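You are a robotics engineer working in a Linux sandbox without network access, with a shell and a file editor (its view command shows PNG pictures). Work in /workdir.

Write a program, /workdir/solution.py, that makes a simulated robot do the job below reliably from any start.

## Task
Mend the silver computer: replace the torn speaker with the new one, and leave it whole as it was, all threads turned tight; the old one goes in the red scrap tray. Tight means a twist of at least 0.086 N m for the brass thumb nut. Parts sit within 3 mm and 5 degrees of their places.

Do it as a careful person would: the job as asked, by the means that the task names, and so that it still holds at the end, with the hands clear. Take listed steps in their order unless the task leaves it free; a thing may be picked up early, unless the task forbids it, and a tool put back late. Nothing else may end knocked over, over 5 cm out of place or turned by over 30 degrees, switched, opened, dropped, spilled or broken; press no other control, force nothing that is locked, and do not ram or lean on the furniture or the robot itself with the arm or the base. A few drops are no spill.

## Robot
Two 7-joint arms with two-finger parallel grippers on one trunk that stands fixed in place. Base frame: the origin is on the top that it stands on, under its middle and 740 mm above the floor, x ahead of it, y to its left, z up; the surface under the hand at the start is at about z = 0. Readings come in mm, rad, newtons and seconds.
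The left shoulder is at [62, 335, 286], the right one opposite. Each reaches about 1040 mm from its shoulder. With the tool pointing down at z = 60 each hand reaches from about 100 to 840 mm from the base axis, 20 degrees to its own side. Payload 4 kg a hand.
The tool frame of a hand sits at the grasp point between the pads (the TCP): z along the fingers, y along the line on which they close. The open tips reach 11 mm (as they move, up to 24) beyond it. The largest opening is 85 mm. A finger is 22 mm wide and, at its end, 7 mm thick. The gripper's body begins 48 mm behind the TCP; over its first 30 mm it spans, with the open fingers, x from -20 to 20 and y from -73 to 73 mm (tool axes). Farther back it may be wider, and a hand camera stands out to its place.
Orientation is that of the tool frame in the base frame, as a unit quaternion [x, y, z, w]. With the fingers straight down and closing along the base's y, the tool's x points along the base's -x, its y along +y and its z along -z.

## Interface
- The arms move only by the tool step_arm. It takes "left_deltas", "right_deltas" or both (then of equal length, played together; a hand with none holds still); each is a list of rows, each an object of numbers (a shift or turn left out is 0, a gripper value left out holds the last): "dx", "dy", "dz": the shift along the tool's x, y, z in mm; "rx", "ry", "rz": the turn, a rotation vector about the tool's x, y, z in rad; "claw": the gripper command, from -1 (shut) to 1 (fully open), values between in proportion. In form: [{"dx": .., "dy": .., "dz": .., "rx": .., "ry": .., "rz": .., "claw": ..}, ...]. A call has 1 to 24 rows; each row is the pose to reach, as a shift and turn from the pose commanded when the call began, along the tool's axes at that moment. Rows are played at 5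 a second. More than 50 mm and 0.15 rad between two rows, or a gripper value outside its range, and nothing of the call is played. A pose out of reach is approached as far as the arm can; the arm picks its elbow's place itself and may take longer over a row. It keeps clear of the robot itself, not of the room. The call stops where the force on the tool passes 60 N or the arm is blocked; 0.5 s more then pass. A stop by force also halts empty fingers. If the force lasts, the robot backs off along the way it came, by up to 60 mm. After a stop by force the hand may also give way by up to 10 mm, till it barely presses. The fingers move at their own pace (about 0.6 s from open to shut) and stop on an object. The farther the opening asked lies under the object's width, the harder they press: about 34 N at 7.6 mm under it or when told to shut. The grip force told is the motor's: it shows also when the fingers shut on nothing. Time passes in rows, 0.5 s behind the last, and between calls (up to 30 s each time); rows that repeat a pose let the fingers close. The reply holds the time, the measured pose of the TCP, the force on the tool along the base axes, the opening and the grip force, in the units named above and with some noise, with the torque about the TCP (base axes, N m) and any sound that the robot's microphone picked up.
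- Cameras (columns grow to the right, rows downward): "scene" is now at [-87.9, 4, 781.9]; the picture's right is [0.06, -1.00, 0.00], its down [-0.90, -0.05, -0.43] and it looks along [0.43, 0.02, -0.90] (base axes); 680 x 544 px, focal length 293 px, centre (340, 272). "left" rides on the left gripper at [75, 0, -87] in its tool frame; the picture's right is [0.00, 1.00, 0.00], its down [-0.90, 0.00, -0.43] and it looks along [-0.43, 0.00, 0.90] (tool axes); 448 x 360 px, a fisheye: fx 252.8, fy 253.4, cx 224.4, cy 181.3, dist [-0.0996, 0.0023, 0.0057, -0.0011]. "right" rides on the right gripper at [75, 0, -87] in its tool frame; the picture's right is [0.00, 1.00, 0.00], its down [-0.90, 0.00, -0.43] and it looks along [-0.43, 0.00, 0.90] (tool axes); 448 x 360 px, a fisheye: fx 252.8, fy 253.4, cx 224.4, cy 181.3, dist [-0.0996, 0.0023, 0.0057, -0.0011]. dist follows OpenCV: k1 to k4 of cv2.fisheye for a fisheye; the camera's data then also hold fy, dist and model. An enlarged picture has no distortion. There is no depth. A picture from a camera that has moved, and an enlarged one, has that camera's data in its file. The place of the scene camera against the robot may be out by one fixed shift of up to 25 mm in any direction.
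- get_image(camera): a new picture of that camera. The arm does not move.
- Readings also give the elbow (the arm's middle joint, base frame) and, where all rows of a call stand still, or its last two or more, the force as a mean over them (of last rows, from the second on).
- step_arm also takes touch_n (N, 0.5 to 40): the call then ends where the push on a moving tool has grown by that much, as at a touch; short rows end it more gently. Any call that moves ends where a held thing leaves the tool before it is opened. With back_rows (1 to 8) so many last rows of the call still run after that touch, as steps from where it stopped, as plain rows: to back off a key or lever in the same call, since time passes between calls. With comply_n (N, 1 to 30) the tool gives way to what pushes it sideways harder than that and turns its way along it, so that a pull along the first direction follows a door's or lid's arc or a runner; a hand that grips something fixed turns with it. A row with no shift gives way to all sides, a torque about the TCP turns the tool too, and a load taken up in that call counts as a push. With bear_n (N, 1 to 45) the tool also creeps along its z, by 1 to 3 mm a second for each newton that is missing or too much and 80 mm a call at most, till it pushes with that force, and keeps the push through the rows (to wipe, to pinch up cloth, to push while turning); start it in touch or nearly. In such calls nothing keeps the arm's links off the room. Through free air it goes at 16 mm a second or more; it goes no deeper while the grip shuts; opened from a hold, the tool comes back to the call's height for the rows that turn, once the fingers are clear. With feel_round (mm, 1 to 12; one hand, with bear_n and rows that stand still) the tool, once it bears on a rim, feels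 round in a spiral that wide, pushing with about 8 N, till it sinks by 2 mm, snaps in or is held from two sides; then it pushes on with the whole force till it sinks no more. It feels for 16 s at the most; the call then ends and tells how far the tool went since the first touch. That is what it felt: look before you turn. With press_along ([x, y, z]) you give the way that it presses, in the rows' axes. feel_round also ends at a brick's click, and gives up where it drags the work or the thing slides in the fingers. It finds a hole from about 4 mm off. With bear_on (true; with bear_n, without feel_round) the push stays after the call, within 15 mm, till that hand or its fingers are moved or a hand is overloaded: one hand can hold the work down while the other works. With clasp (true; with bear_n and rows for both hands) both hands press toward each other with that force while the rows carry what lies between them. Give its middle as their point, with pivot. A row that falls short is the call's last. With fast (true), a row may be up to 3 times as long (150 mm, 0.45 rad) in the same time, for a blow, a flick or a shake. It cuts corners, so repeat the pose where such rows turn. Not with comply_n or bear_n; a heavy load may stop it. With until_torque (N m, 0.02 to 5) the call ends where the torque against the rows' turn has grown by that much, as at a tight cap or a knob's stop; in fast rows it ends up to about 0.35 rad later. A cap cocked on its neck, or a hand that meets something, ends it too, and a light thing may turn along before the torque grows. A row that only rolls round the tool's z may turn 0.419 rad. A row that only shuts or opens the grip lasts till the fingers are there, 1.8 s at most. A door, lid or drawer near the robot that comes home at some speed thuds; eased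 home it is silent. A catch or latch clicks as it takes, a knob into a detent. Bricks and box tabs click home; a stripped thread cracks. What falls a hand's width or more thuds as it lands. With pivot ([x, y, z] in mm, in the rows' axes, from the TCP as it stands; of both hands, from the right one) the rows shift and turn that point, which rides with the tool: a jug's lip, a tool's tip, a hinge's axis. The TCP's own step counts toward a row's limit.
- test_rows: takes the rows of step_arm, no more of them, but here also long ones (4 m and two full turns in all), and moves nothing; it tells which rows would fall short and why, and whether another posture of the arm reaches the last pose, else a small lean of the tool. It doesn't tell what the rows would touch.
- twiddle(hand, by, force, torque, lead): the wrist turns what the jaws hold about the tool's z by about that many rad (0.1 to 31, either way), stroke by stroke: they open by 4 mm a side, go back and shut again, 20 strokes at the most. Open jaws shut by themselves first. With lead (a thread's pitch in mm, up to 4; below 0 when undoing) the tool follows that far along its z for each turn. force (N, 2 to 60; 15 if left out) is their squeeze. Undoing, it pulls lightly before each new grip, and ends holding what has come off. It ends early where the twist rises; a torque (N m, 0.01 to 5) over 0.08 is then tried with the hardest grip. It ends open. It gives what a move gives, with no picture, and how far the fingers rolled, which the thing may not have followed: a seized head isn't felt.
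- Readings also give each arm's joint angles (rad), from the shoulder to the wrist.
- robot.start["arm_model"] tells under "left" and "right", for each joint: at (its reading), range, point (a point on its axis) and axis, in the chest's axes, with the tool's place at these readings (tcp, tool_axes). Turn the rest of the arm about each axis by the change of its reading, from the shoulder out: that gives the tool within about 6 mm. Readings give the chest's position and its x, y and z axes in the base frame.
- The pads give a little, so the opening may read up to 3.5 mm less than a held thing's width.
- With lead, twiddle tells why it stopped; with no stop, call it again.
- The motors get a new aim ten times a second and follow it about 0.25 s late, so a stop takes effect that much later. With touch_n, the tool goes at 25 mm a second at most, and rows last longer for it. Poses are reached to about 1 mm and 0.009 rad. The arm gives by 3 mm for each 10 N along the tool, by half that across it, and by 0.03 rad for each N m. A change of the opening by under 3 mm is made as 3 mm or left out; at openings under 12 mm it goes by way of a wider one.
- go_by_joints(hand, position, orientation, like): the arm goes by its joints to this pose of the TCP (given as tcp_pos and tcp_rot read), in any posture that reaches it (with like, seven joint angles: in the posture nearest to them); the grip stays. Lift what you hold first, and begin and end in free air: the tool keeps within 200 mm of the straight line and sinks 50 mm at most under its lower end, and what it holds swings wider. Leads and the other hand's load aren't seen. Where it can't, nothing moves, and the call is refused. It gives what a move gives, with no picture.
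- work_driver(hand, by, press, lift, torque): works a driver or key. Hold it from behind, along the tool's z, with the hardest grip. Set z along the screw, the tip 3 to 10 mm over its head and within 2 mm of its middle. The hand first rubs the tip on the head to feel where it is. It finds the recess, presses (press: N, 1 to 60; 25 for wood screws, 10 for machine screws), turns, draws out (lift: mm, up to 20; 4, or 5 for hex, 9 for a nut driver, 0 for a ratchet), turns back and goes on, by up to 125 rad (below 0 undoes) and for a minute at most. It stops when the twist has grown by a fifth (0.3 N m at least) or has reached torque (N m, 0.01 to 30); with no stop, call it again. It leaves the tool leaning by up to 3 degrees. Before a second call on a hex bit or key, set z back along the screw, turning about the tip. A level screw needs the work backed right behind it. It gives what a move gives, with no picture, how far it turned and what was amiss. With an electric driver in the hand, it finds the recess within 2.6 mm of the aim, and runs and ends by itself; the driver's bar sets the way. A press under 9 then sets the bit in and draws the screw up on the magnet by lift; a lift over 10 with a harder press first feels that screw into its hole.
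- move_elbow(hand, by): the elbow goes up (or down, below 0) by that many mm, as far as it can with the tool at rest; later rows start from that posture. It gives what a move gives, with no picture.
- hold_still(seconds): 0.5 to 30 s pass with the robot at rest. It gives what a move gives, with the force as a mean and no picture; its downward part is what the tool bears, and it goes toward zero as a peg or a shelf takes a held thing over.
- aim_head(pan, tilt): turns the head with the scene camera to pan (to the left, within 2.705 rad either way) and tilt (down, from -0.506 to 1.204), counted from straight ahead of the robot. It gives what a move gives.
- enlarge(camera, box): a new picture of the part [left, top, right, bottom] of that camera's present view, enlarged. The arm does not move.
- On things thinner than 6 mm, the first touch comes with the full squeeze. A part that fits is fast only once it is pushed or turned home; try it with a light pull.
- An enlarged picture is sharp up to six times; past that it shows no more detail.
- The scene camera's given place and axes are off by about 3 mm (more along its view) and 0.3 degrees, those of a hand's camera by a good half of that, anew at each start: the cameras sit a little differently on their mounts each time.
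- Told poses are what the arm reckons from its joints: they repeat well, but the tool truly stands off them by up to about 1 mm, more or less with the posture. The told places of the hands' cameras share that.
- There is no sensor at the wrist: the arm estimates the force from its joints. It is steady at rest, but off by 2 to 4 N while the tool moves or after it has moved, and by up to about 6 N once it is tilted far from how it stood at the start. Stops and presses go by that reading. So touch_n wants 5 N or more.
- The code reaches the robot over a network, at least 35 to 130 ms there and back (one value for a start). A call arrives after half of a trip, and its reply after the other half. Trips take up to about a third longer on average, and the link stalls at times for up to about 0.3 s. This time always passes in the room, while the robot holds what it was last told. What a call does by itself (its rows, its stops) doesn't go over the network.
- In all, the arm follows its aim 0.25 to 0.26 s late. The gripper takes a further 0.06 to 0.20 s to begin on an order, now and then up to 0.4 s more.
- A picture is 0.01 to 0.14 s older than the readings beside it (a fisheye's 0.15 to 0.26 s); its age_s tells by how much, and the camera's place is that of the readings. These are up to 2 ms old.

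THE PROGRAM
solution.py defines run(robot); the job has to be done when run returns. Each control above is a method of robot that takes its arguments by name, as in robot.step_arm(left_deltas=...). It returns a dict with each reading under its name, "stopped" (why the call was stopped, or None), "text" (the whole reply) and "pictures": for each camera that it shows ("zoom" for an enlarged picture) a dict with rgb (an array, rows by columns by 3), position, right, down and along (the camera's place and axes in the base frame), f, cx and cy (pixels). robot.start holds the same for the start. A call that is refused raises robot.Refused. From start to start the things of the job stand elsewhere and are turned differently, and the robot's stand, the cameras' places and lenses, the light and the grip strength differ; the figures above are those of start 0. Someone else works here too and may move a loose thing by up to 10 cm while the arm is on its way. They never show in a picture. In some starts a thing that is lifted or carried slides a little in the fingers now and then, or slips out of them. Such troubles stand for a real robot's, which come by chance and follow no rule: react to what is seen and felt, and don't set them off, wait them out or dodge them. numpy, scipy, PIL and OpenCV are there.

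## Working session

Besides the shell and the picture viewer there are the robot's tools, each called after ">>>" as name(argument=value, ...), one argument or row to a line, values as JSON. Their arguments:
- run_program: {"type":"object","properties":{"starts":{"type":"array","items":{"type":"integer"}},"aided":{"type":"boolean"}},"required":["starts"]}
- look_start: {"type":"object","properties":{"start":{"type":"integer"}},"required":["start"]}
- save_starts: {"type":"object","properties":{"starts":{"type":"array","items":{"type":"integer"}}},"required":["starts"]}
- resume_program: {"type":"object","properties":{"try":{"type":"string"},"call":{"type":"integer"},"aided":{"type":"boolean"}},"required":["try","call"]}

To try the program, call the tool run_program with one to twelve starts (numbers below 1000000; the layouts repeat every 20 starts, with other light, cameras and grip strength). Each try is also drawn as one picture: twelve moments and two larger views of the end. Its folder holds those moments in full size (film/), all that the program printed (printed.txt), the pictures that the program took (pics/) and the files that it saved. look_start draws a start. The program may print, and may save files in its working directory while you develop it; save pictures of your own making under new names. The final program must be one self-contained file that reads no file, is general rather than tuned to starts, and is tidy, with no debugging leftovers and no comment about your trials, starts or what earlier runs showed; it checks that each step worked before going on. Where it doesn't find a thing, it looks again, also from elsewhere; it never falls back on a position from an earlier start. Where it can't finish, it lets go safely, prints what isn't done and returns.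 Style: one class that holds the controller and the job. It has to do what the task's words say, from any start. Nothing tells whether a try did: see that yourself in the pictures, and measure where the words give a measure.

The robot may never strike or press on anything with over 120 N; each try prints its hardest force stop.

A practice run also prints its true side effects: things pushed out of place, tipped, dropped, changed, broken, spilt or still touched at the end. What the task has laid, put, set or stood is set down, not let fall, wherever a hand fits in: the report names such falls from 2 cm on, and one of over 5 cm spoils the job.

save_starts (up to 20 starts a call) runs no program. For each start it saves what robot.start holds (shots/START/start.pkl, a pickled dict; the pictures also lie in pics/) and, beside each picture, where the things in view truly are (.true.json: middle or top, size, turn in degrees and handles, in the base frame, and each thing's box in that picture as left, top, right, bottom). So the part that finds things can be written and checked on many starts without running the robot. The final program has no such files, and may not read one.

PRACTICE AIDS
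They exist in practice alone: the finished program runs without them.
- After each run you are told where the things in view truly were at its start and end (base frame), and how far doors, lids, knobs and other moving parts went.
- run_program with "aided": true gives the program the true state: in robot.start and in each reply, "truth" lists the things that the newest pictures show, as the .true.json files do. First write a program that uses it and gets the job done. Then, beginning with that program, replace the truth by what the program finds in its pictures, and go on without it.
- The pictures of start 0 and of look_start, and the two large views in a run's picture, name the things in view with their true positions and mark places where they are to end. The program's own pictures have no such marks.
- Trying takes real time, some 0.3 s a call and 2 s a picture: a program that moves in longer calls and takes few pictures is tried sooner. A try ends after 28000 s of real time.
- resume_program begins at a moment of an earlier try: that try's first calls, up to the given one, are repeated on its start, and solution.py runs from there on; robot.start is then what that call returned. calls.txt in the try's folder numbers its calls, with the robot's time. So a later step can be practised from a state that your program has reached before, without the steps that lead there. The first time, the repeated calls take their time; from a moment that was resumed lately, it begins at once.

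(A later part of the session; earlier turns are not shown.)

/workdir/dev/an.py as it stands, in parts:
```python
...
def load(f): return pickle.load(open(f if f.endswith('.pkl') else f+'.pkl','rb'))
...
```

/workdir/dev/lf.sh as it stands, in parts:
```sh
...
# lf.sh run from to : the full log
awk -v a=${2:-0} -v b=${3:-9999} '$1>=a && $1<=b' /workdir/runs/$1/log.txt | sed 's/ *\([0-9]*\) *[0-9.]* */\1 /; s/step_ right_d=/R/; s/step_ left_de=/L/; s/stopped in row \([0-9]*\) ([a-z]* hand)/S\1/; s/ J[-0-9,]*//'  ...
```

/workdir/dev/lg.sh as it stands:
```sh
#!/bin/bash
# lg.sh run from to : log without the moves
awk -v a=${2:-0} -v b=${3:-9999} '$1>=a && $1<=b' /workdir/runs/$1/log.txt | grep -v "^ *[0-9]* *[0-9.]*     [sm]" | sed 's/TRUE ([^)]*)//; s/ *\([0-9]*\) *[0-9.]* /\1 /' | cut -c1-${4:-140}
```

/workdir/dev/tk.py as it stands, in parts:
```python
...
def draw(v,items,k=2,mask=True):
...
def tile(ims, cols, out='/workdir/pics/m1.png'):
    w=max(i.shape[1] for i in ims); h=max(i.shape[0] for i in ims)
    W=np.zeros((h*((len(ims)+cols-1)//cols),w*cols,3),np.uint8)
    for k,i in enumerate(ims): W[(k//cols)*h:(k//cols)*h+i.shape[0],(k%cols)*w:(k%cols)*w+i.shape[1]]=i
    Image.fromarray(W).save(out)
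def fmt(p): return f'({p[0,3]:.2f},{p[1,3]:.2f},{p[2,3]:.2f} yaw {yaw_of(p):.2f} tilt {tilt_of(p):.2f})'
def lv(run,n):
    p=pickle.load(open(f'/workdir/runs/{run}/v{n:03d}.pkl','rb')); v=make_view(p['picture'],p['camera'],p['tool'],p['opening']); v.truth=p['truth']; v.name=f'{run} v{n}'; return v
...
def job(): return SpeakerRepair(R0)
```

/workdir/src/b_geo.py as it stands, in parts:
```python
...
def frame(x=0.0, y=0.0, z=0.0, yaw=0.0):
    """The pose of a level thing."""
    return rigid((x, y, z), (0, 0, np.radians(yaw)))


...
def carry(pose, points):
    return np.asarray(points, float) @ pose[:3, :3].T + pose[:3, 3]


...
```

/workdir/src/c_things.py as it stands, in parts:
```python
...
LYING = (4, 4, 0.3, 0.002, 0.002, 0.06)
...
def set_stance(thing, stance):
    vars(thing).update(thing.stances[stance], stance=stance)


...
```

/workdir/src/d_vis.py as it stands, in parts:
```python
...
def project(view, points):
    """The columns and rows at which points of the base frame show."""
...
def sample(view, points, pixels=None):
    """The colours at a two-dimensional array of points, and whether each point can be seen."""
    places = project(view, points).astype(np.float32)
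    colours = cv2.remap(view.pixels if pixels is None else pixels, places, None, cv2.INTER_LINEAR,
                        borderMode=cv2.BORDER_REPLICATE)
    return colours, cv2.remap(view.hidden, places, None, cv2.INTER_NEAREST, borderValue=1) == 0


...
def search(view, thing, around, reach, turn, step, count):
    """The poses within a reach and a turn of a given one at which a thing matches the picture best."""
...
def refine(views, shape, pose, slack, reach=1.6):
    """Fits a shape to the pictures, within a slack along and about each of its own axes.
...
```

```bash
cd /workdir && dev/lg.sh 025_start46 15 999 150 | grep -v cpu
```

```text
15 v4 spot computer (251.5,129.9,0.2 y-0.4 t0.1) seen 0.97 match 0.84  tilt 0 ERR 0.5 -0.1 0.2 -0.4
15 ===== take_off link real 33
17 v5 spot computer (251.1,130.4,0.1 y-0.4 t0.0) seen 0.46 match 0.86  tilt 0 ERR 0.1 0.4 0.1 -0.4
19   lower gap 0.2 off [0.4 0.3]
27 !!!!! RuntimeError('the link slipped out of the fingers')
31 v7 sight link (457.5,-171.6,12.3 y1.5 t0.4) seen 1.00 match 0.87  tilt 180 ERR 0.5 -0.6 0.3 0.5
31   hold right (0.0,0.0,25.5 y-90.0 t0.0) 31.6 misses 0
33 v8 spot link (457.0,-171.2,13.1 y0.9 t0.7) seen 1.00 match 0.95  tilt 180 ERR -0.0 -0.1 1.1 -0.1
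35   lower gap 6.0 off [0.3 0.2]
35 !!!!! RuntimeError('the fingers met something on the way to the link')
40 v10 sight link (456.7,-172.4,11.7 y1.4 t6.3) seen 1.00 match 0.88  tilt 180 ERR -0.5 -1.0 -0.4 0.4
40   hold right (0.0,0.0,27.0 y-180.0 t0.0) 15.8 misses 1
42 v11 spot link (458.0,-172.3,12.9 y0.4 t5.7) seen 1.00 match 0.87  tilt 180 ERR 0.9 -0.9 0.9 -0.6
44   lower gap -1.2 off [-0.6 -0.3]
49 v12 load link (554.0,-303.9,47.0 y0.3 t0.5) seen 0.36 match 1.00  tilt 175 ERR 1.0 -1.0 1.0 0.3
49       in hand [ 0.2  0.1 -1.2] [ 0.2  0.1 -0.5]
51   lower gap 1.8 off [0.1 0.4]
54 v13 spot link (553.8,-303.2,0.2 y-0.8 t0.0) seen 1.00 match 1.00  tilt 180 ERR -0.2 -0.2 0.2 0.2
54 ===== upend link real 137
54   hold right (7.2,0.0,27.3 y-180.0 t17.0) 15.8 misses 0
56 v14 spot link (554.5,-303.6,0.4 y-0.6 t0.0) seen 1.00 match 0.95  tilt 180 ERR 0.5 -0.6 0.4 0.4
58   lower gap -0.2 off [-0.   0.3]
66   lower gap 2.4 off [-0.1 -0.4]
69 ===== take_off link real 160
76 v16 sight link (380.8,27.0,4.8 y-93.7 t13.9) seen 1.00 match 0.99  tilt 90 ERR 48.6 172.0 -15.3 -23.7
76   hold right (0.0,0.0,25.5 y-90.0 t0.0) 31.6 misses 0
78 v17 spot link (369.3,23.5,7.2 y-82.9 t12.7) seen 1.00 match 0.76  tilt 90 ERR 37.2 168.3 -12.9 -12.9
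80   lower gap 20.0 off [-0.1 -0.5]
80 !!!!! RuntimeError('the fingers met something on the way to the link')
88 v19 sight link (376.4,23.7,17.1 y-89.1 t10.5) seen 1.00 match 0.88  tilt 90 ERR 43.8 168.0 -2.9 -19.1
88   hold right (0.0,0.0,27.0 y-180.0 t0.0) 15.8 misses 1
91 v20 spot link NOT FOUND  tilt 90 ERR 43.8 168.0 -2.9 -19.1
91 !!!!! RuntimeError('the link is not where it was')
96 v22 sight link (376.1,24.3,15.7 y-91.1 t7.3) seen 1.00 match 0.87  tilt 90 ERR 43.6 168.1 -4.3 -21.1
96   hold right (0.0,0.0,27.0 y0.0 t0.0) 15.8 misses 1
98 v23 spot link NOT FOUND  tilt 90 ERR 43.6 168.1 -4.3 -21.1
98 !!!!! RuntimeError('the link is not where it was')
102 v25 sight link (376.0,24.1,18.6 y-89.6 t8.0) seen 1.00 match 0.84  tilt 90 ERR 43.5 168.3 -1.5 -19.6
102   hold right (0.0,0.0,27.0 y-180.0 t0.0) 15.8 misses 1
105 v26 spot link (376.9,26.0,16.0 y-90.3 t8.2) seen 1.00 match 0.83  tilt 90 ERR 44.3 170.2 -4.0 -20.3
108   lower gap 10.0 off [0.1 0. ]
108 !!!!! RuntimeError('the fingers met something on the way to the link')
114 v28 sight link (376.0,24.0,15.6 y-90.8 t6.7) seen 1.00 match 0.79  tilt 90 ERR 43.6 168.1 -4.4 -20.8
114   hold right (9.0,0.0,27.0 y0.0 t0.0) 15.8 misses 2
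116 v29 spot link (376.8,24.4,13.5 y-90.5 t6.7) seen 1.00 match 0.95  tilt 90 ERR 44.3 168.4 -6.6 -20.5
118   lower gap 10.4 off [-0.1  0.3]
```

```bash
cd /workdir && f(){ awk -v a=$2 -v b=$3 '$1>=a && $1<=b' runs/$1/log.txt | sed 's/ *\([0-9]*\) *[0-9.]* */\1 /; s/step_ right_d=/R/; s/stopped in row \([0-9]*\) ([a-z]* hand)/S\1/; s/TRUE ([^)]*)//' | cut -c1-200; }; f 025_start44 199 229 | grep -v "sight\|cpu"; cat > dev/t10.py <<'EOF'
exec(open('/workdir/dev/tk.py').read())
ims=[]
for run,ns in (('025_start44',(27,28,29,30,33,34)),('025_start46',(15,16,19))):
  for n in ns:
    v=lv(run,n); ims.append(draw(v,[],k=1.4,mask=False)); print(n,[(t['name'][:9],t.get('centre'),t.get('tilt')) for t in v.truth if ('tray' in t['name'] or 'link' in t['name']) and 'centre' in t])
tile(ims,3)
EOF
rm -f pics/m1.png; python3 dev/t10.py
```

```text
199 R8 touch_n=6 (451.8,-243.9,27.2 y-89.9 t16.9) F [2.1, -0.4, 0.1] o 23.9 sw-3 ey-203 J28,42,6,110,19,37,50 
199 lower gap 0.1 off [0.3 0.3]
200 R1 (451.7,-243.8,27.2 y-89.9 t17.0) F [1.1, -0.7, 0.1] o 13.7 sw-3 ey-201 J28,42,6,110,20,36,50 
201 R6 touch_n=25 (451.6,-243.9,35.7 y-89.9 t17.0) F [2.8, -0.5, -0.8] o 14.0 sw-3 ey-205 J28,41,6,110,19,38,50 
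202 R8 touch_n=15 (451.0,-244.0,73.5 y-89.9 t17.0) F [0.8, -0.7, -2.6] o 13.7 sw-2 ey-220 J28,36,5,109,19,43,52 
203 R5 (450.9,-244.0,73.2 y-89.7 t0.0) F [2.4, -0.5, -1.6] o 13.7 sw5 ey-309 J7,32,-8,113,7,34,71 
204 R22 (302.9,-102.3,72.7 y135.7 t0.3) F [2.7, -0.4, -0.3] o 0.0 sw-15 ey-142 J67,29,32,127,-29,31,-57 S19: the held thing left the tool; the commanded pose is now the measured one
205 R1 (302.9,-102.0,72.4 y135.8 t0.3) F [2.7, -0.6, -0.2] o 23.9 sw-15 ey-142 J67,29,32,127,-29,31,-57 
205 !!!!! RuntimeError('the far thumb nut slipped out of the fingers')
206 R21 (270.2,-88.9,170.5 y-89.8 t0.2) F [1.3, -0.6, -1.4] o 85.1 sw0 ey-264 J49,12,1,121,-0,46,42 
208 R6 (339.9,-159.6,169.6 y-90.0 t0.2) F [0.1, 1.6, -1.2] o 85.1 sw-2 ey-274 J38,13,8,120,-3,47,62 
209 hold right (-0.0,5.2,27.3 y-90.0 t17.0) 14.5 misses 0
210 R6 (321.9,-114.6,73.2 y-90.0 t17.1) F [1.8, -0.8, 0.2] o 23.6 sw-5 ey-136 J56,34,10,114,8,45,36 
211 v30 spot far thumb nut UPTURNED (322.0,-120.2,7.8 y0.0 t0.0) seen 1.00 match 0.95  tilt 180 ERR -1.0 -0.2 -0.7 -0.0
212 R6 touch_n=8 (321.7,-115.0,46.6 y-90.0 t17.1) F [1.4, -0.9, -0.8] o 23.6 sw-5 ey-120 J56,37,10,115,8,41,35 
213 R8 touch_n=6 (322.4,-114.8,37.9 y-90.0 t17.1) F [1.7, -0.9, 0.4] o 23.6 sw-6 ey-112 J57,39,11,115,7,39,36 S8: TOUCH now lies on the row's line, as far along as the tool got
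213 lower gap 2.8 off [0.4 0.2]
213 !!!!! RuntimeError('the fingers met something on the way to the far thumb nut')
214 R8 touch_n=15 (322.5,-115.3,72.8 y-90.0 t17.1) F [1.6, 0.8, -1.3] o 23.6 sw-5 ey-135 J57,34,11,114,8,45,37 
215 R6 (287.2,-105.1,170.0 y-90.0 t0.3) F [1.2, -0.8, -1.4] o 85.1 sw-1 ey-264 J48,13,5,121,-1,47,47 
217 R6 (356.8,-175.0,169.8 y-90.0 t0.3) F [0.6, 1.2, -1.0] o 85.1 sw-2 ey-275 J34,14,8,119,-3,47,65 
218 hold right (0.0,0.0,26.2 y-90.0 t0.0) 14.5 misses 1
219 R6 (322.1,-120.6,73.1 y-89.2 t0.2) F [2.1, -1.4, 0.1] o 23.9 sw-2 ey-204 J43,27,6,126,-6,27,59 
220 v33 spot far thumb nut UPTURNED (322.1,-119.9,7.8 y0.8 t0.0) seen 1.00 match 0.95  tilt 180 ERR -0.9 0.1 -0.7 0.0
221 R6 touch_n=8 (322.6,-119.8,45.4 y-89.2 t0.1) F [2.2, 1.1, -1.3] o 23.9 sw-2 ey-188 J42,31,5,127,-7,22,59 
222 R9 touch_n=6 (321.8,-119.5,35.7 y-89.2 t0.2) F [1.6, -1.6, 2.1] o 23.9 sw-2 ey-182 J42,32,5,127,-7,20,59 S9: TOUCH now lies on the row's line, as far along as the tool got
222 lower gap 1.7 off [-0.3  0.4]
223 R1 (322.1,-119.7,36.1 y-89.2 t0.0) F [1.9, -1.3, 0.7] o 17.6 sw-2 ey-183 J42,32,5,127,-7,21,59 
224 R6 touch_n=25 (322.2,-119.6,43.9 y-89.2 t0.0) F [1.9, -1.7, -3.0] o 17.6 sw-2 ey-187 J42,31,5,127,-7,22,59 
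225 R6 touch_n=15 (322.1,-119.5,72.6 y-89.2 t0.0) F [2.2, 1.5, -2.3] o 17.6 sw-2 ey-204 J43,27,6,126,-6,28,58 
226 R9 (451.3,-251.2,72.5 y-89.6 t0.2) F [0.4, -0.8, -1.3] o 17.3 sw-2 ey-279 J14,32,5,114,-5,34,84 
227 v34 load far thumb nut UPTURNED (449.8,-250.9,44.0 y0.5 t0.3) seen 0.85 match 0.95  tilt 178 ERR -0.2 0.2 -0.5 0.0
227 in hand [ 0.5 -1.5  2.3] [-0.1 -0.3  0. ]
228 R7 touch_n=8 (452.0,-251.0,40.9 y-90.1 t0.3) F [1.0, -0.6, 0.4] o 16.7 sw-2 ey-275 J14,36,4,115,-5,29,83 
229 R13 touch_n=6 (453.2,-250.8,35.6 y-90.2 t1.1) F [2.8, -2.1, 1.4] o 16.7 sw-1 ey-281 J12,37,3,116,-6,27,84 S8: TOUCH now lies on the row's line, as far along as the tool got
229 lower gap 7.1 off [0.6 0.7]
27 [('white spe', [506.0, -251.0, 4.0], 0), ('red scrap', [386.0, -91.0, 18.0], 0)]
28 [('white spe', [506.0, -251.0, 4.0], 0), ('red scrap', [386.0, -91.0, 18.0], 0)]
29 [('white spe', [506.0, -251.0, 4.0], 0), ('red scrap', [386.0, -91.0, 18.0], 0)]
30 [('white spe', [506.0, -251.0, 4.0], 0), ('red scrap', [386.0, -91.0, 18.0], 0)]
33 [('white spe', [506.0, -251.0, 4.0], 0), ('red scrap', [386.0, -91.0, 18.0], 0)]
34 [('white spe', [506.0, -251.0, 4.0], 0), ('red scrap', [512.0, -223.0, 55.0], 0)]
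15 [('white spe', [332.0, -144.0, 24.0], 90), ('red scrap', [436.0, -141.0, 18.0], 0)]
16 [('white spe', [332.0, -144.0, 24.0], 90), ('red scrap', [436.0, -141.0, 18.0], 0)]
19 [('white spe', [332.0, -144.0, 24.0], 90), ('red scrap', [436.0, -141.0, 18.0], 0)]
```

View /workdir/pics/m1.png

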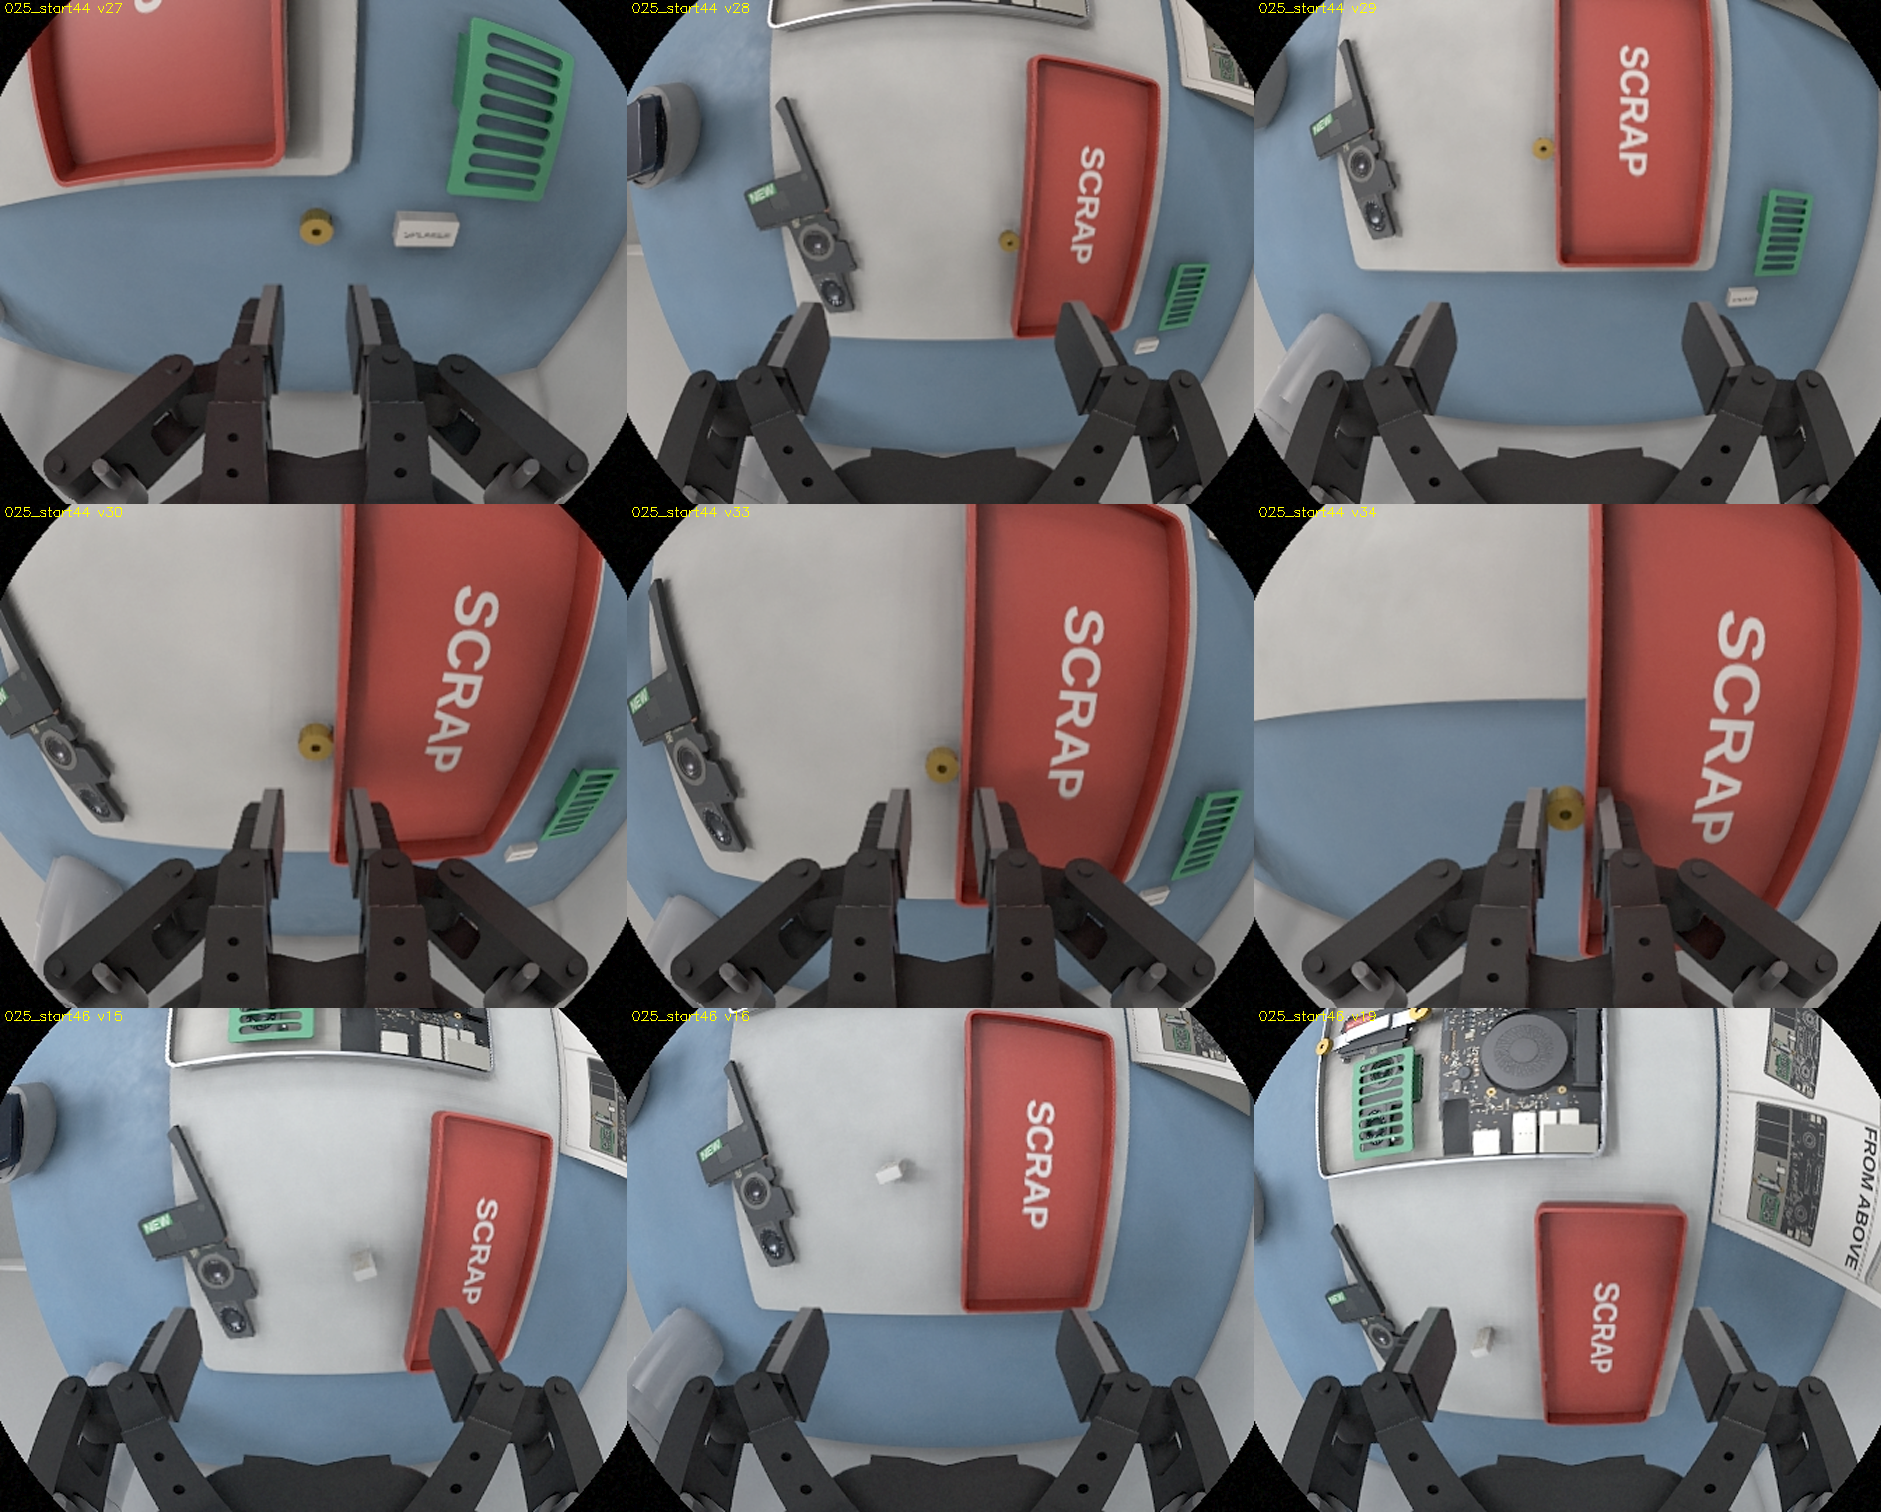

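```bash
cd /workdir && dev/lg.sh 025_start52 30 999 130 | grep -v "cpu\|in hand\|hold right"; echo; dev/lg.sh 025_start58 95 999 130 | grep -v "cpu\|in hand\|hold right\|lower gap"; grep -c snap runs/025_start52/log.txt; grep "snap\|pop" runs/025_start52/log.txt | cut -c1-90
```

```text
30   lower gap -0.4 off [-0.9  0.8]
33 v7 spot link (506.2,-300.5,0.0 y0.5 t0.0) seen 1.00 match 1.00  tilt 0 ERR -0.8 1.5 0.0 0.5
34 zoom 8 [180, 146, 270, 218] (448, 448, 3) [{'name': 'white speaker link', 'centre': [507.0, -302.0, 4.0], 'size': [16.0, 32.0, 
34 ===== fit link real 55
36 v9 spot link (507.1,-300.9,0.0 y-179.7 t0.0) seen 1.00 match 1.00  tilt 0 ERR 0.1 1.1 0.0 0.3
38   lower gap -1.1 off [ 0.3 -0.4]
44 v10 load link (505.8,-301.7,47.3 y0.2 t1.2) seen 0.34 match 1.00  tilt 0 ERR -1.1 0.3 0.3 0.2
46   lower gap 0.2 off [ 0.7 -0.1]
49 v11 spot link (507.4,-301.9,0.1 y-0.7 t0.0) seen 1.00 match 1.00  tilt 0 ERR -0.6 0.1 0.1 -0.7
51 v12 spot link (507.8,-300.8,0.1 y-0.3 t0.0) seen 1.00 match 0.98  tilt 0 ERR -0.2 1.2 0.1 -0.3
53   lower gap 0.1 off [ 0.1 -0.1]
58 v13 load link (236.6,184.3,46.8 y-0.4 t2.4) seen 0.69 match 0.93  tilt 0 ERR -0.4 0.1 -0.2 -0.4
58 v13 spot computer (200.9,130.8,0.1 y-0.1 t0.1) seen 0.39 match 0.83  tilt 0 ERR -0.1 0.8 0.1 -0.1
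61   lower gap 1.2 off [-0.1  0.1]
64 v14 spot link (236.9,183.0,27.0 y0.6 t0.8) seen 1.00 match 0.78  tilt 0 ERR -0.1 0.1 0.0 -0.4
64 v14 spot computer (200.7,130.5,0.5 y0.0 t0.2) seen 0.50 match 0.75  tilt 0 ERR -0.3 0.5 0.5 0.0
66   lower gap 0.8 off [0.7 0.3]
70 v15 spot link (236.2,184.5,26.8 y0.1 t1.2) seen 1.00 match 0.89  tilt 0 ERR -0.7 1.6 0.8 -0.9
70 v15 spot computer (200.5,131.0,0.4 y-0.0 t0.2) seen 0.48 match 0.78  tilt 0 ERR -0.5 1.0 0.4 -0.0
71 zoom 16 [178, 169, 268, 241] (448, 448, 3) [{'name': 'white speaker link', 'centre': [237.0, 183.0, 30.0], 'size': [16.0, 32.0,
71 ===== take_off link real 127
73 v17 spot computer (200.5,131.0,0.3 y-0.0 t0.2) seen 0.49 match 0.84  tilt 0 ERR -0.5 1.0 0.3 -0.0
75   lower gap -0.1 off [ 0.4 -0.2]
83 v18 load link (504.8,-303.2,49.7 y0.2 t3.7) seen 0.69 match 1.00  tilt 0 ERR -0.2 0.6 -0.3 -0.8
86   lower gap 0.2 off [0.2 0.5]
89 v19 spot link (506.4,-301.3,0.0 y-0.2 t0.0) seen 1.00 match 1.00  tilt 0 ERR -0.6 0.7 0.0 -0.2
89 ===== turn link real 157
91 v20 spot link UPTURNED (506.1,-301.2,0.0 y0.7 t0.0) seen 1.00 match 0.98  tilt 0 ERR -0.9 0.8 0.0 0.7
93   lower gap 0.2 off [0.3 0.2]
102   lower gap 0.4 off [0.3 0. ]
112 v22 sight link TOPPLED (283.2,-144.2,6.8 y-159.7 t5.5) seen 1.00 match 0.97  tilt 90 ERR -0.0 -0.9 -5.2 -60.7
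115 v23 spot link TOPPLED (282.6,-143.4,6.5 y-161.6 t4.8) seen 1.00 match 0.89  tilt 90 ERR -0.6 -0.2 -5.5 -62.6
118   lower gap 0.2 off [-0.1 -0.5]
124   lower gap 0.5 off [-0.2 -0.4]
134 v25 sight link (279.6,-136.6,7.9 y-159.6 t0.0) seen 1.00 match 1.00  tilt 180 ERR -0.4 0.4 -0.1 -0.6
137 v26 spot link (279.5,-137.3,8.0 y-159.2 t0.0) seen 1.00 match 1.00  tilt 180 ERR -0.5 -0.3 -0.0 -0.2
139   lower gap 0.5 off [0.4 0.3]
145 v27 load link (506.3,-301.3,46.8 y-0.5 t1.2) seen 0.69 match 1.00  tilt 179 ERR -0.7 -0.4 -1.2 -0.5
147   lower gap -0.6 off [0.4 0.5]
150 v28 spot link (507.2,-300.5,0.2 y0.9 t0.0) seen 1.00 match 0.91  tilt 180 ERR 0.2 0.5 0.2 0.9
151 zoom 29 [180, 149, 270, 221] (448, 448, 3) [{'name': 'white speaker link', 'centre': [507.0, -301.0, 4.0], 'size': [16.0, 32.0
151 ===== fit link real 304
153 v30 spot link UPTURNED (506.8,-300.5,0.4 y0.4 t0.0) seen 1.00 match 1.00  tilt 180 ERR -0.2 0.5 0.4 0.4
155   lower gap -0.2 off [-0.3  0.5]
164   lower gap 0.3 off [-0.  -0.3]
174 v32 sight link TOPPLED (282.3,-142.8,7.9 y-159.9 t0.0) seen 1.00 match 0.91  tilt 90 ERR -0.7 0.2 -4.1 -57.9
177 v33 spot link TOPPLED (281.1,-143.9,7.9 y-160.8 t0.0) seen 1.00 match 0.76  tilt 90 ERR -1.9 -0.9 -4.1 -58.8
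179   lower gap 0.5 off [0.3 0.2]
185   lower gap 1.4 off [0.7 0.4]
195 v35 sight link (281.3,-138.1,7.7 y-160.0 t0.0) seen 1.00 match 0.96  tilt 0 ERR -0.7 -0.1 -0.3 -0.0
198 v36 spot link (281.3,-138.6,7.4 y-160.2 t0.0) seen 1.00 match 1.00  tilt 0 ERR -0.7 -0.6 -0.6 -0.2
200   lower gap -0.4 off [-0.2  0.6]
206 v37 load link (236.8,182.7,48.8 y-0.9 t0.6) seen 0.69 match 0.93  tilt 1 ERR -0.2 -0.3 -1.2 -0.9
206 v37 spot computer (200.9,130.7,0.4 y0.0 t0.3) seen 0.40 match 0.85  tilt 0 ERR -0.1 0.7 0.4 0.0
208   lower gap -0.3 off [ 0.3 -0.4]
211 v38 spot link (237.1,183.4,26.0 y0.3 t0.6) seen 1.00 match 0.84  tilt 0 ERR 0.2 0.4 -1.0 0.3
211 v38 spot computer (200.8,130.9,0.6 y-0.0 t0.3) seen 0.48 match 0.77  tilt 0 ERR -0.2 0.9 0.6 -0.0
213   lower gap 0.5 off [0.2 0.7]
217 v39 spot link (236.7,184.0,25.9 y-0.2 t0.9) seen 1.00 match 0.90  tilt 0 ERR -0.3 1.1 -0.1 -0.2
217 v39 spot computer (200.9,130.9,0.4 y0.0 t0.3) seen 0.47 match 0.79  tilt 0 ERR -0.1 0.9 0.4 0.0
218 zoom 40 [178, 172, 268, 244] (448, 448, 3) [{'name': 'white speaker link', 'centre': [237.0, 183.0, 30.0], 'size': [16.0, 32.0
218 ===== clear_hands real 456

96 v13 spot far thumb nut (452.1,-350.5,-0.1 y0.5 t0.0) seen 1.00 match 0.90  tilt 0 ERR 0.1 0.5 -0.1 0.0
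96 ===== turn far thumb nut real 243
98 v14 spot far thumb nut UPTURNED (452.0,-350.6,-0.2 y0.5 t0.0) seen 1.00 match 0.99  tilt 0 ERR -0.0 0.4 -0.2 0.0
119 v16 sight far thumb nut TOPPLED (283.4,-191.9,7.9 y-161.2 t0.0) seen 1.00 match 1.00  tilt 90 ERR 0.4 0.1 -2.6 88.8
122 v17 spot far thumb nut TOPPLED (283.2,-193.1,7.7 y-161.7 t0.0) seen 1.00 match 0.98  tilt 90 ERR 0.1 -1.1 -2.8 88.3
140 v19 sight far thumb nut (280.3,-185.6,7.9 y-0.0 t0.0) seen 1.00 match 0.87  tilt 180 ERR 0.3 0.4 -0.6 0.0
142 v20 spot far thumb nut (280.3,-185.5,7.8 y-0.0 t0.0) seen 1.00 match 0.95  tilt 180 ERR 0.3 0.5 -0.7 0.0
149 v21 load far thumb nut (451.8,-351.5,46.7 y0.1 t1.5) seen 0.71 match 0.94  tilt 180 ERR -0.2 0.3 -0.8 0.0
154 v22 spot far thumb nut (452.4,-350.7,-0.1 y0.2 t0.0) seen 1.00 match 0.92 
154 ===== fit far thumb nut real 393
156 v23 spot far thumb nut (452.7,-350.6,-0.2 y0.2 t0.0) seen 1.00 match 0.93 
162 !!!!! RuntimeError('the far thumb nut slipped out of the fingers')
167 v25 sight far thumb nut (453.3,-350.9,-0.1 y-0.0 t0.0) seen 1.00 match 0.95  tilt 180 ERR 0.3 0.1 -0.6 -0.0
169 v26 spot far thumb nut (453.3,-350.9,-0.1 y-0.0 t0.0) seen 1.00 match 0.92  tilt 180 ERR 0.3 0.1 -0.6 -0.0
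176 v27 load far thumb nut (249.8,80.1,46.4 y0.1 t0.2) seen 0.67 match 0.94  tilt 180 ERR -0.1 0.1 -0.1 0.0
176 v27 spot computer (201.2,79.9,-0.3 y0.2 t0.1) seen 0.67 match 0.75  tilt 0 ERR 0.2 -0.1 -0.3 0.2
199 !!!!! RuntimeError('the thread of the far thumb nut does not catch')
205 !!!!! RuntimeError('the far thumb nut slipped out of the fingers')
209 v29 sight far thumb nut UPTURNED (375.8,-186.3,8.2 y0.2 t0.0) seen 1.00 match 0.86  tilt 180 ERR -0.2 -0.3 -4.3 -0.0
211 v30 spot far thumb nut UPTURNED (376.3,-188.9,8.3 y0.2 t0.0) seen 1.00 match 0.86  tilt 180 ERR 0.3 -2.9 -4.2 -0.0
233 v32 sight far thumb nut TOPPLED (288.6,-189.4,7.9 y-153.6 t0.0) seen 1.00 match 1.00  tilt 90 ERR -0.4 0.6 -2.6 -89.6
236 v33 spot far thumb nut TOPPLED (288.0,-190.7,7.8 y-156.6 t0.0) seen 1.00 match 0.75  tilt 90 ERR -1.0 -0.7 -2.7 87.4
255 v35 sight far thumb nut (280.1,-184.9,7.9 y0.0 t0.0) seen 1.00 match 0.89  tilt 0 ERR 0.1 0.1 -0.1 0.0
257 v36 spot far thumb nut (280.0,-184.4,7.7 y0.0 t0.0) seen 1.00 match 0.95  tilt 0 ERR -0.0 0.6 -0.3 0.0
264 v37 load far thumb nut (248.7,79.9,46.0 y0.3 t0.8) seen 0.70 match 0.88  tilt 0 ERR -0.3 -0.2 -1.0 0.0
264 v37 spot computer (201.1,80.0,-0.4 y0.2 t0.1) seen 0.68 match 0.79  tilt 0 ERR 0.1 0.0 -0.4 0.2
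282 ===== tighten far thumb nut real 724
283     twidd hand=right by=14 lead=0.7 force=18 torque=0.14 (249.1,80.0,56.2 y48.1 t0.6) F [-0.3, 1.3, -0.6] o 22.0 sw-27 ey-36 J
284     twidd hand=right by=14 lead=0.7 force=18 torque=0.14 (249.0,80.0,54.4 y170.0 t1.2) F [-0.5, 1.0, -0.5] o 22.0 sw-4 ey-87 J
285     twidd hand=right by=14 lead=0.7 force=18 torque=0.14 (249.3,80.0,54.3 y160.3 t1.2) F [0.0, 0.0, -1.5] o 22.0 sw-5 ey-83 J7
286 ===== clear_hands real 853
2
  21   38.4     step_ right_d=6 touch_n=25 (236.5,184.2,59.5 y-90.0 t0.3) F [0.0, -0.3, 0.
  67  122.9     step_ right_d=19 touch_n=22 (237.1,183.4,58.2 y-90.2 t0.4) F [-0.7, 0.0, 2
  77  132.7     step_ right_d=6 touch_n=25 (236.6,183.8,59.1 y-90.2 t0.3) F [-0.9, 1.9, 2.
 214  433.4     step_ right_d=19 touch_n=22 (236.4,184.6,58.2 y-89.7 t0.5) F [-0.7, 0.2, 3
```

```bash
cd /workdir && cat > dev/t10.py <<'EOF'
exec(open('/workdir/dev/tk.py').read())
ims=[]
for f in sorted(glob.glob('/workdir/runs/025_start52/zoom*.pkl'),key=lambda s:int(s.split('zoom')[1][:-4])):
    z=pickle.load(open(f,'rb')); im=z['picture']['rgb'].copy(); print(f,im.shape,{k:v for k,v in z['picture'].items() if k!='rgb'}); ims.append(im)
for n in (18,4):
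    s=pickle.load(open(f'/workdir/shots/{n}/start.pkl','rb')); ims.append(s['pictures']['scene']['rgb'])
tile(ims,3)
EOF
rm -f pics/m1.png; python3 dev/t10.py | cut -c1-330
```

```text
/workdir/runs/025_start52/zoom8.pkl (448, 448, 3) {'position': array([ 506.2, -221.7,  156. ]), 'right': array([1.0e+00, 2.4e-03, 5.0e-04]), 'down': array([ 0.0019, -0.8796,  0.4758]), 'along': array([ 0.0016, -0.4758, -0.8796]), 'f': 1230.8, 'cx': 220.7, 'cy': 220.3, 'age_s': 0.243}
/workdir/runs/025_start52/zoom16.pkl (448, 448, 3) {'position': array([238.1, 257.7, 159.4]), 'right': array([ 1.    , -0.0032,  0.0014]), 'down': array([-0.0036, -0.9011,  0.4335]), 'along': array([-1.000e-04, -4.335e-01, -9.011e-01]), 'f': 1208.3, 'cx': 230.9, 'cy': 105.1, 'age_s': 0.255}
/workdir/runs/025_start52/zoom29.pkl (448, 448, 3) {'position': array([ 507.5, -225. ,  158.6]), 'right': array([ 0.9999,  0.0084, -0.0064]), 'down': array([ 0.0103, -0.8958,  0.4444]), 'along': array([-0.0019, -0.4444, -0.8958]), 'f': 1226.9, 'cx': 220.7, 'cy': 205.1, 'age_s': 0.227}
/workdir/runs/025_start52/zoom40.pkl (448, 448, 3) {'position': array([236.8, 258.9, 159.5]), 'right': array([1.    , 0.0036, 0.0069]), 'down': array([ 2.000e-04, -9.025e-01,  4.308e-01]), 'along': array([ 0.0078, -0.4308, -0.9024]), 'f': 1208.3, 'cx': 230.9, 'cy': 90.2, 'age_s': 0.249}
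```

View /workdir/pics/m1.png

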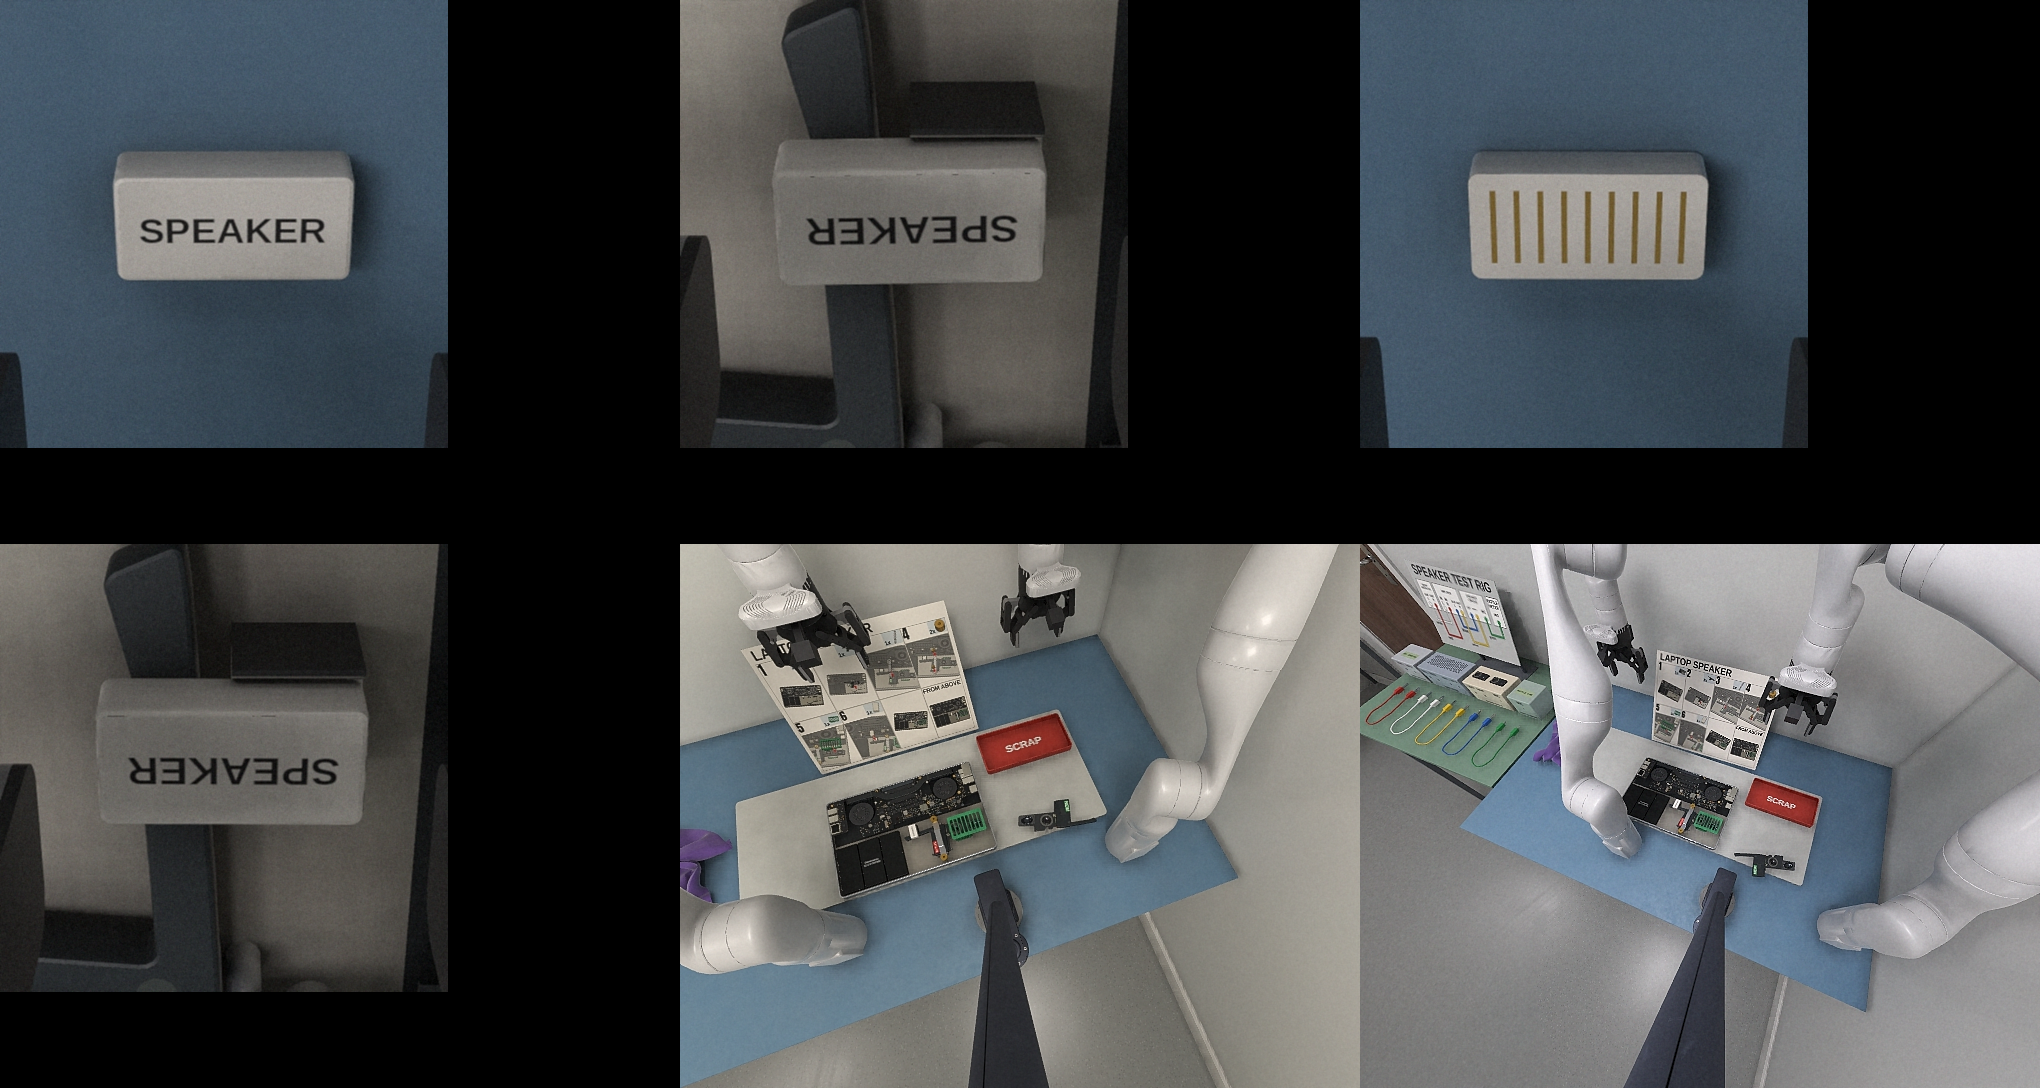

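```bash
cd /workdir && cat > dev/t10.py <<'EOF'
exec(open('/workdir/dev/tk.py').read())
J=job(); link=J.clips[1]; set_stance(link,'upended')
run='025_start46'; true=frame(332,-144,8,-160)
ims=[]
vs=[lv(run,n) for n in (15,16,18,19)]
best=max((refine(vs[:2],link.shape,frame(332,-144,8,a),LYING,2.5) for a in range(0,180,10)),key=lambda f:f.match); print(fmt(best.pose),best.match,best.worst); p=best.pose
for v in vs:
    k=6; f=refine([v],link.shape,p,LYING,2.)
    for items in ([],[(link.shape,f.pose)]):
        im=draw(v,items,k=k,mask=False); u,w=np.clip(((project(v,carry(p,[0,0,16]))+.5)*k).astype(int),0,[448*k,360*k])
        im=np.pad(im,((200,200),(200,200),(0,0)))[w:w+400,u:u+400].copy(); cv2.putText(im,f'{v.name} m{f.match:.2f}',(4,14),0,0.5,(255,255,0),1); ims.append(im)
    c,_=sample(v,carry(p,link.spots)[None]); b,_=sample(v,carry(p,[(-30,0,0),(30,0,0),(0,30,0),(0,-30,0)])[None]); print(c.mean().round(),b.mean(2).round(),v.white)
    for reach in (170,60):
        print(reach,[fmt(q)[:16] for q in search(v,link,frame(331,-140,4,-160),reach,90,1.2,6)])
tile(ims,4)
EOF
rm -f pics/m1.png; python3 dev/t10.py; grep -h "step_ right_d=1 " runs/022_*/log.txt runs/021_*/log.txt | grep -o " o [0-9.]*" | awk '{printf "%.0f\n",$2}' | sort -n | uniq -c | awk '{printf "%s:%s ",$2,$1}'
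```

```text
(331.38,-144.58,7.96 yaw 19.87 tilt 0.01) 0.9230769230769231 0.8823529411764706
158.0 [[157. 131. 173. 130.]] 181.38972
170 ['(176.20,-108.80,', '(185.80,-105.20,', '(346.60,13.60,4.', '(427.00,-96.80,4', '(203.80,-155.60,', '(286.60,20.80,4.']
60 ['(332.20,-146.00,', '(328.60,-138.80,', '(367.00,-90.80,4', '(367.00,-83.60,4', '(367.00,-99.20,4', '(341.80,-137.60,']
195.0 [[171. 156. 177. 160.]] 168.4161
170 ['(434.20,-102.80,', '(424.60,-102.80,', '(182.20,-113.60,', '(423.40,-120.80,', '(428.20,-164.00,', '(428.20,-143.60,']
60 ['(331.00,-144.80,', '(343.00,-142.40,', '(376.60,-135.20,', '(376.60,-143.60,', '(328.60,-137.60,', '(376.60,-183.20,']
169.0 [[150. 141. 160. 140.]] 165.73447
170 ['(347.80,19.60,4.', '(375.40,23.20,4.', '(489.40,-50.00,4', '(419.80,-80.00,4', '(352.60,23.20,4.', '(347.80,26.80,4.']
60 ['(371.80,-86.00,4', '(371.80,-144.80,', '(370.60,-112.40,', '(370.60,-134.00,', '(370.60,-124.40,', '(377.80,-81.20,4']
174.0 [[159. 144. 171. 145.]] 183.59547
170 ['(347.80,20.80,4.', '(424.60,23.20,4.', '(391.00,22.00,4.', '(436.60,-88.40,4', '(374.20,20.80,4.', '(351.40,17.20,4.']
60 ['(329.80,-147.20,', '(375.40,-132.80,', '(376.60,-88.40,4', '(376.60,-105.20,', '(375.40,-124.40,', '(376.60,-110.00,']
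0:7 13:36 14:457 15:6 16:1 20:1 22:1 24:653 27:1 32:37 38:1 41:3 42:50 43:40 53:14 54:25 55:1 57:36 66:3 67:1 69:49 
```

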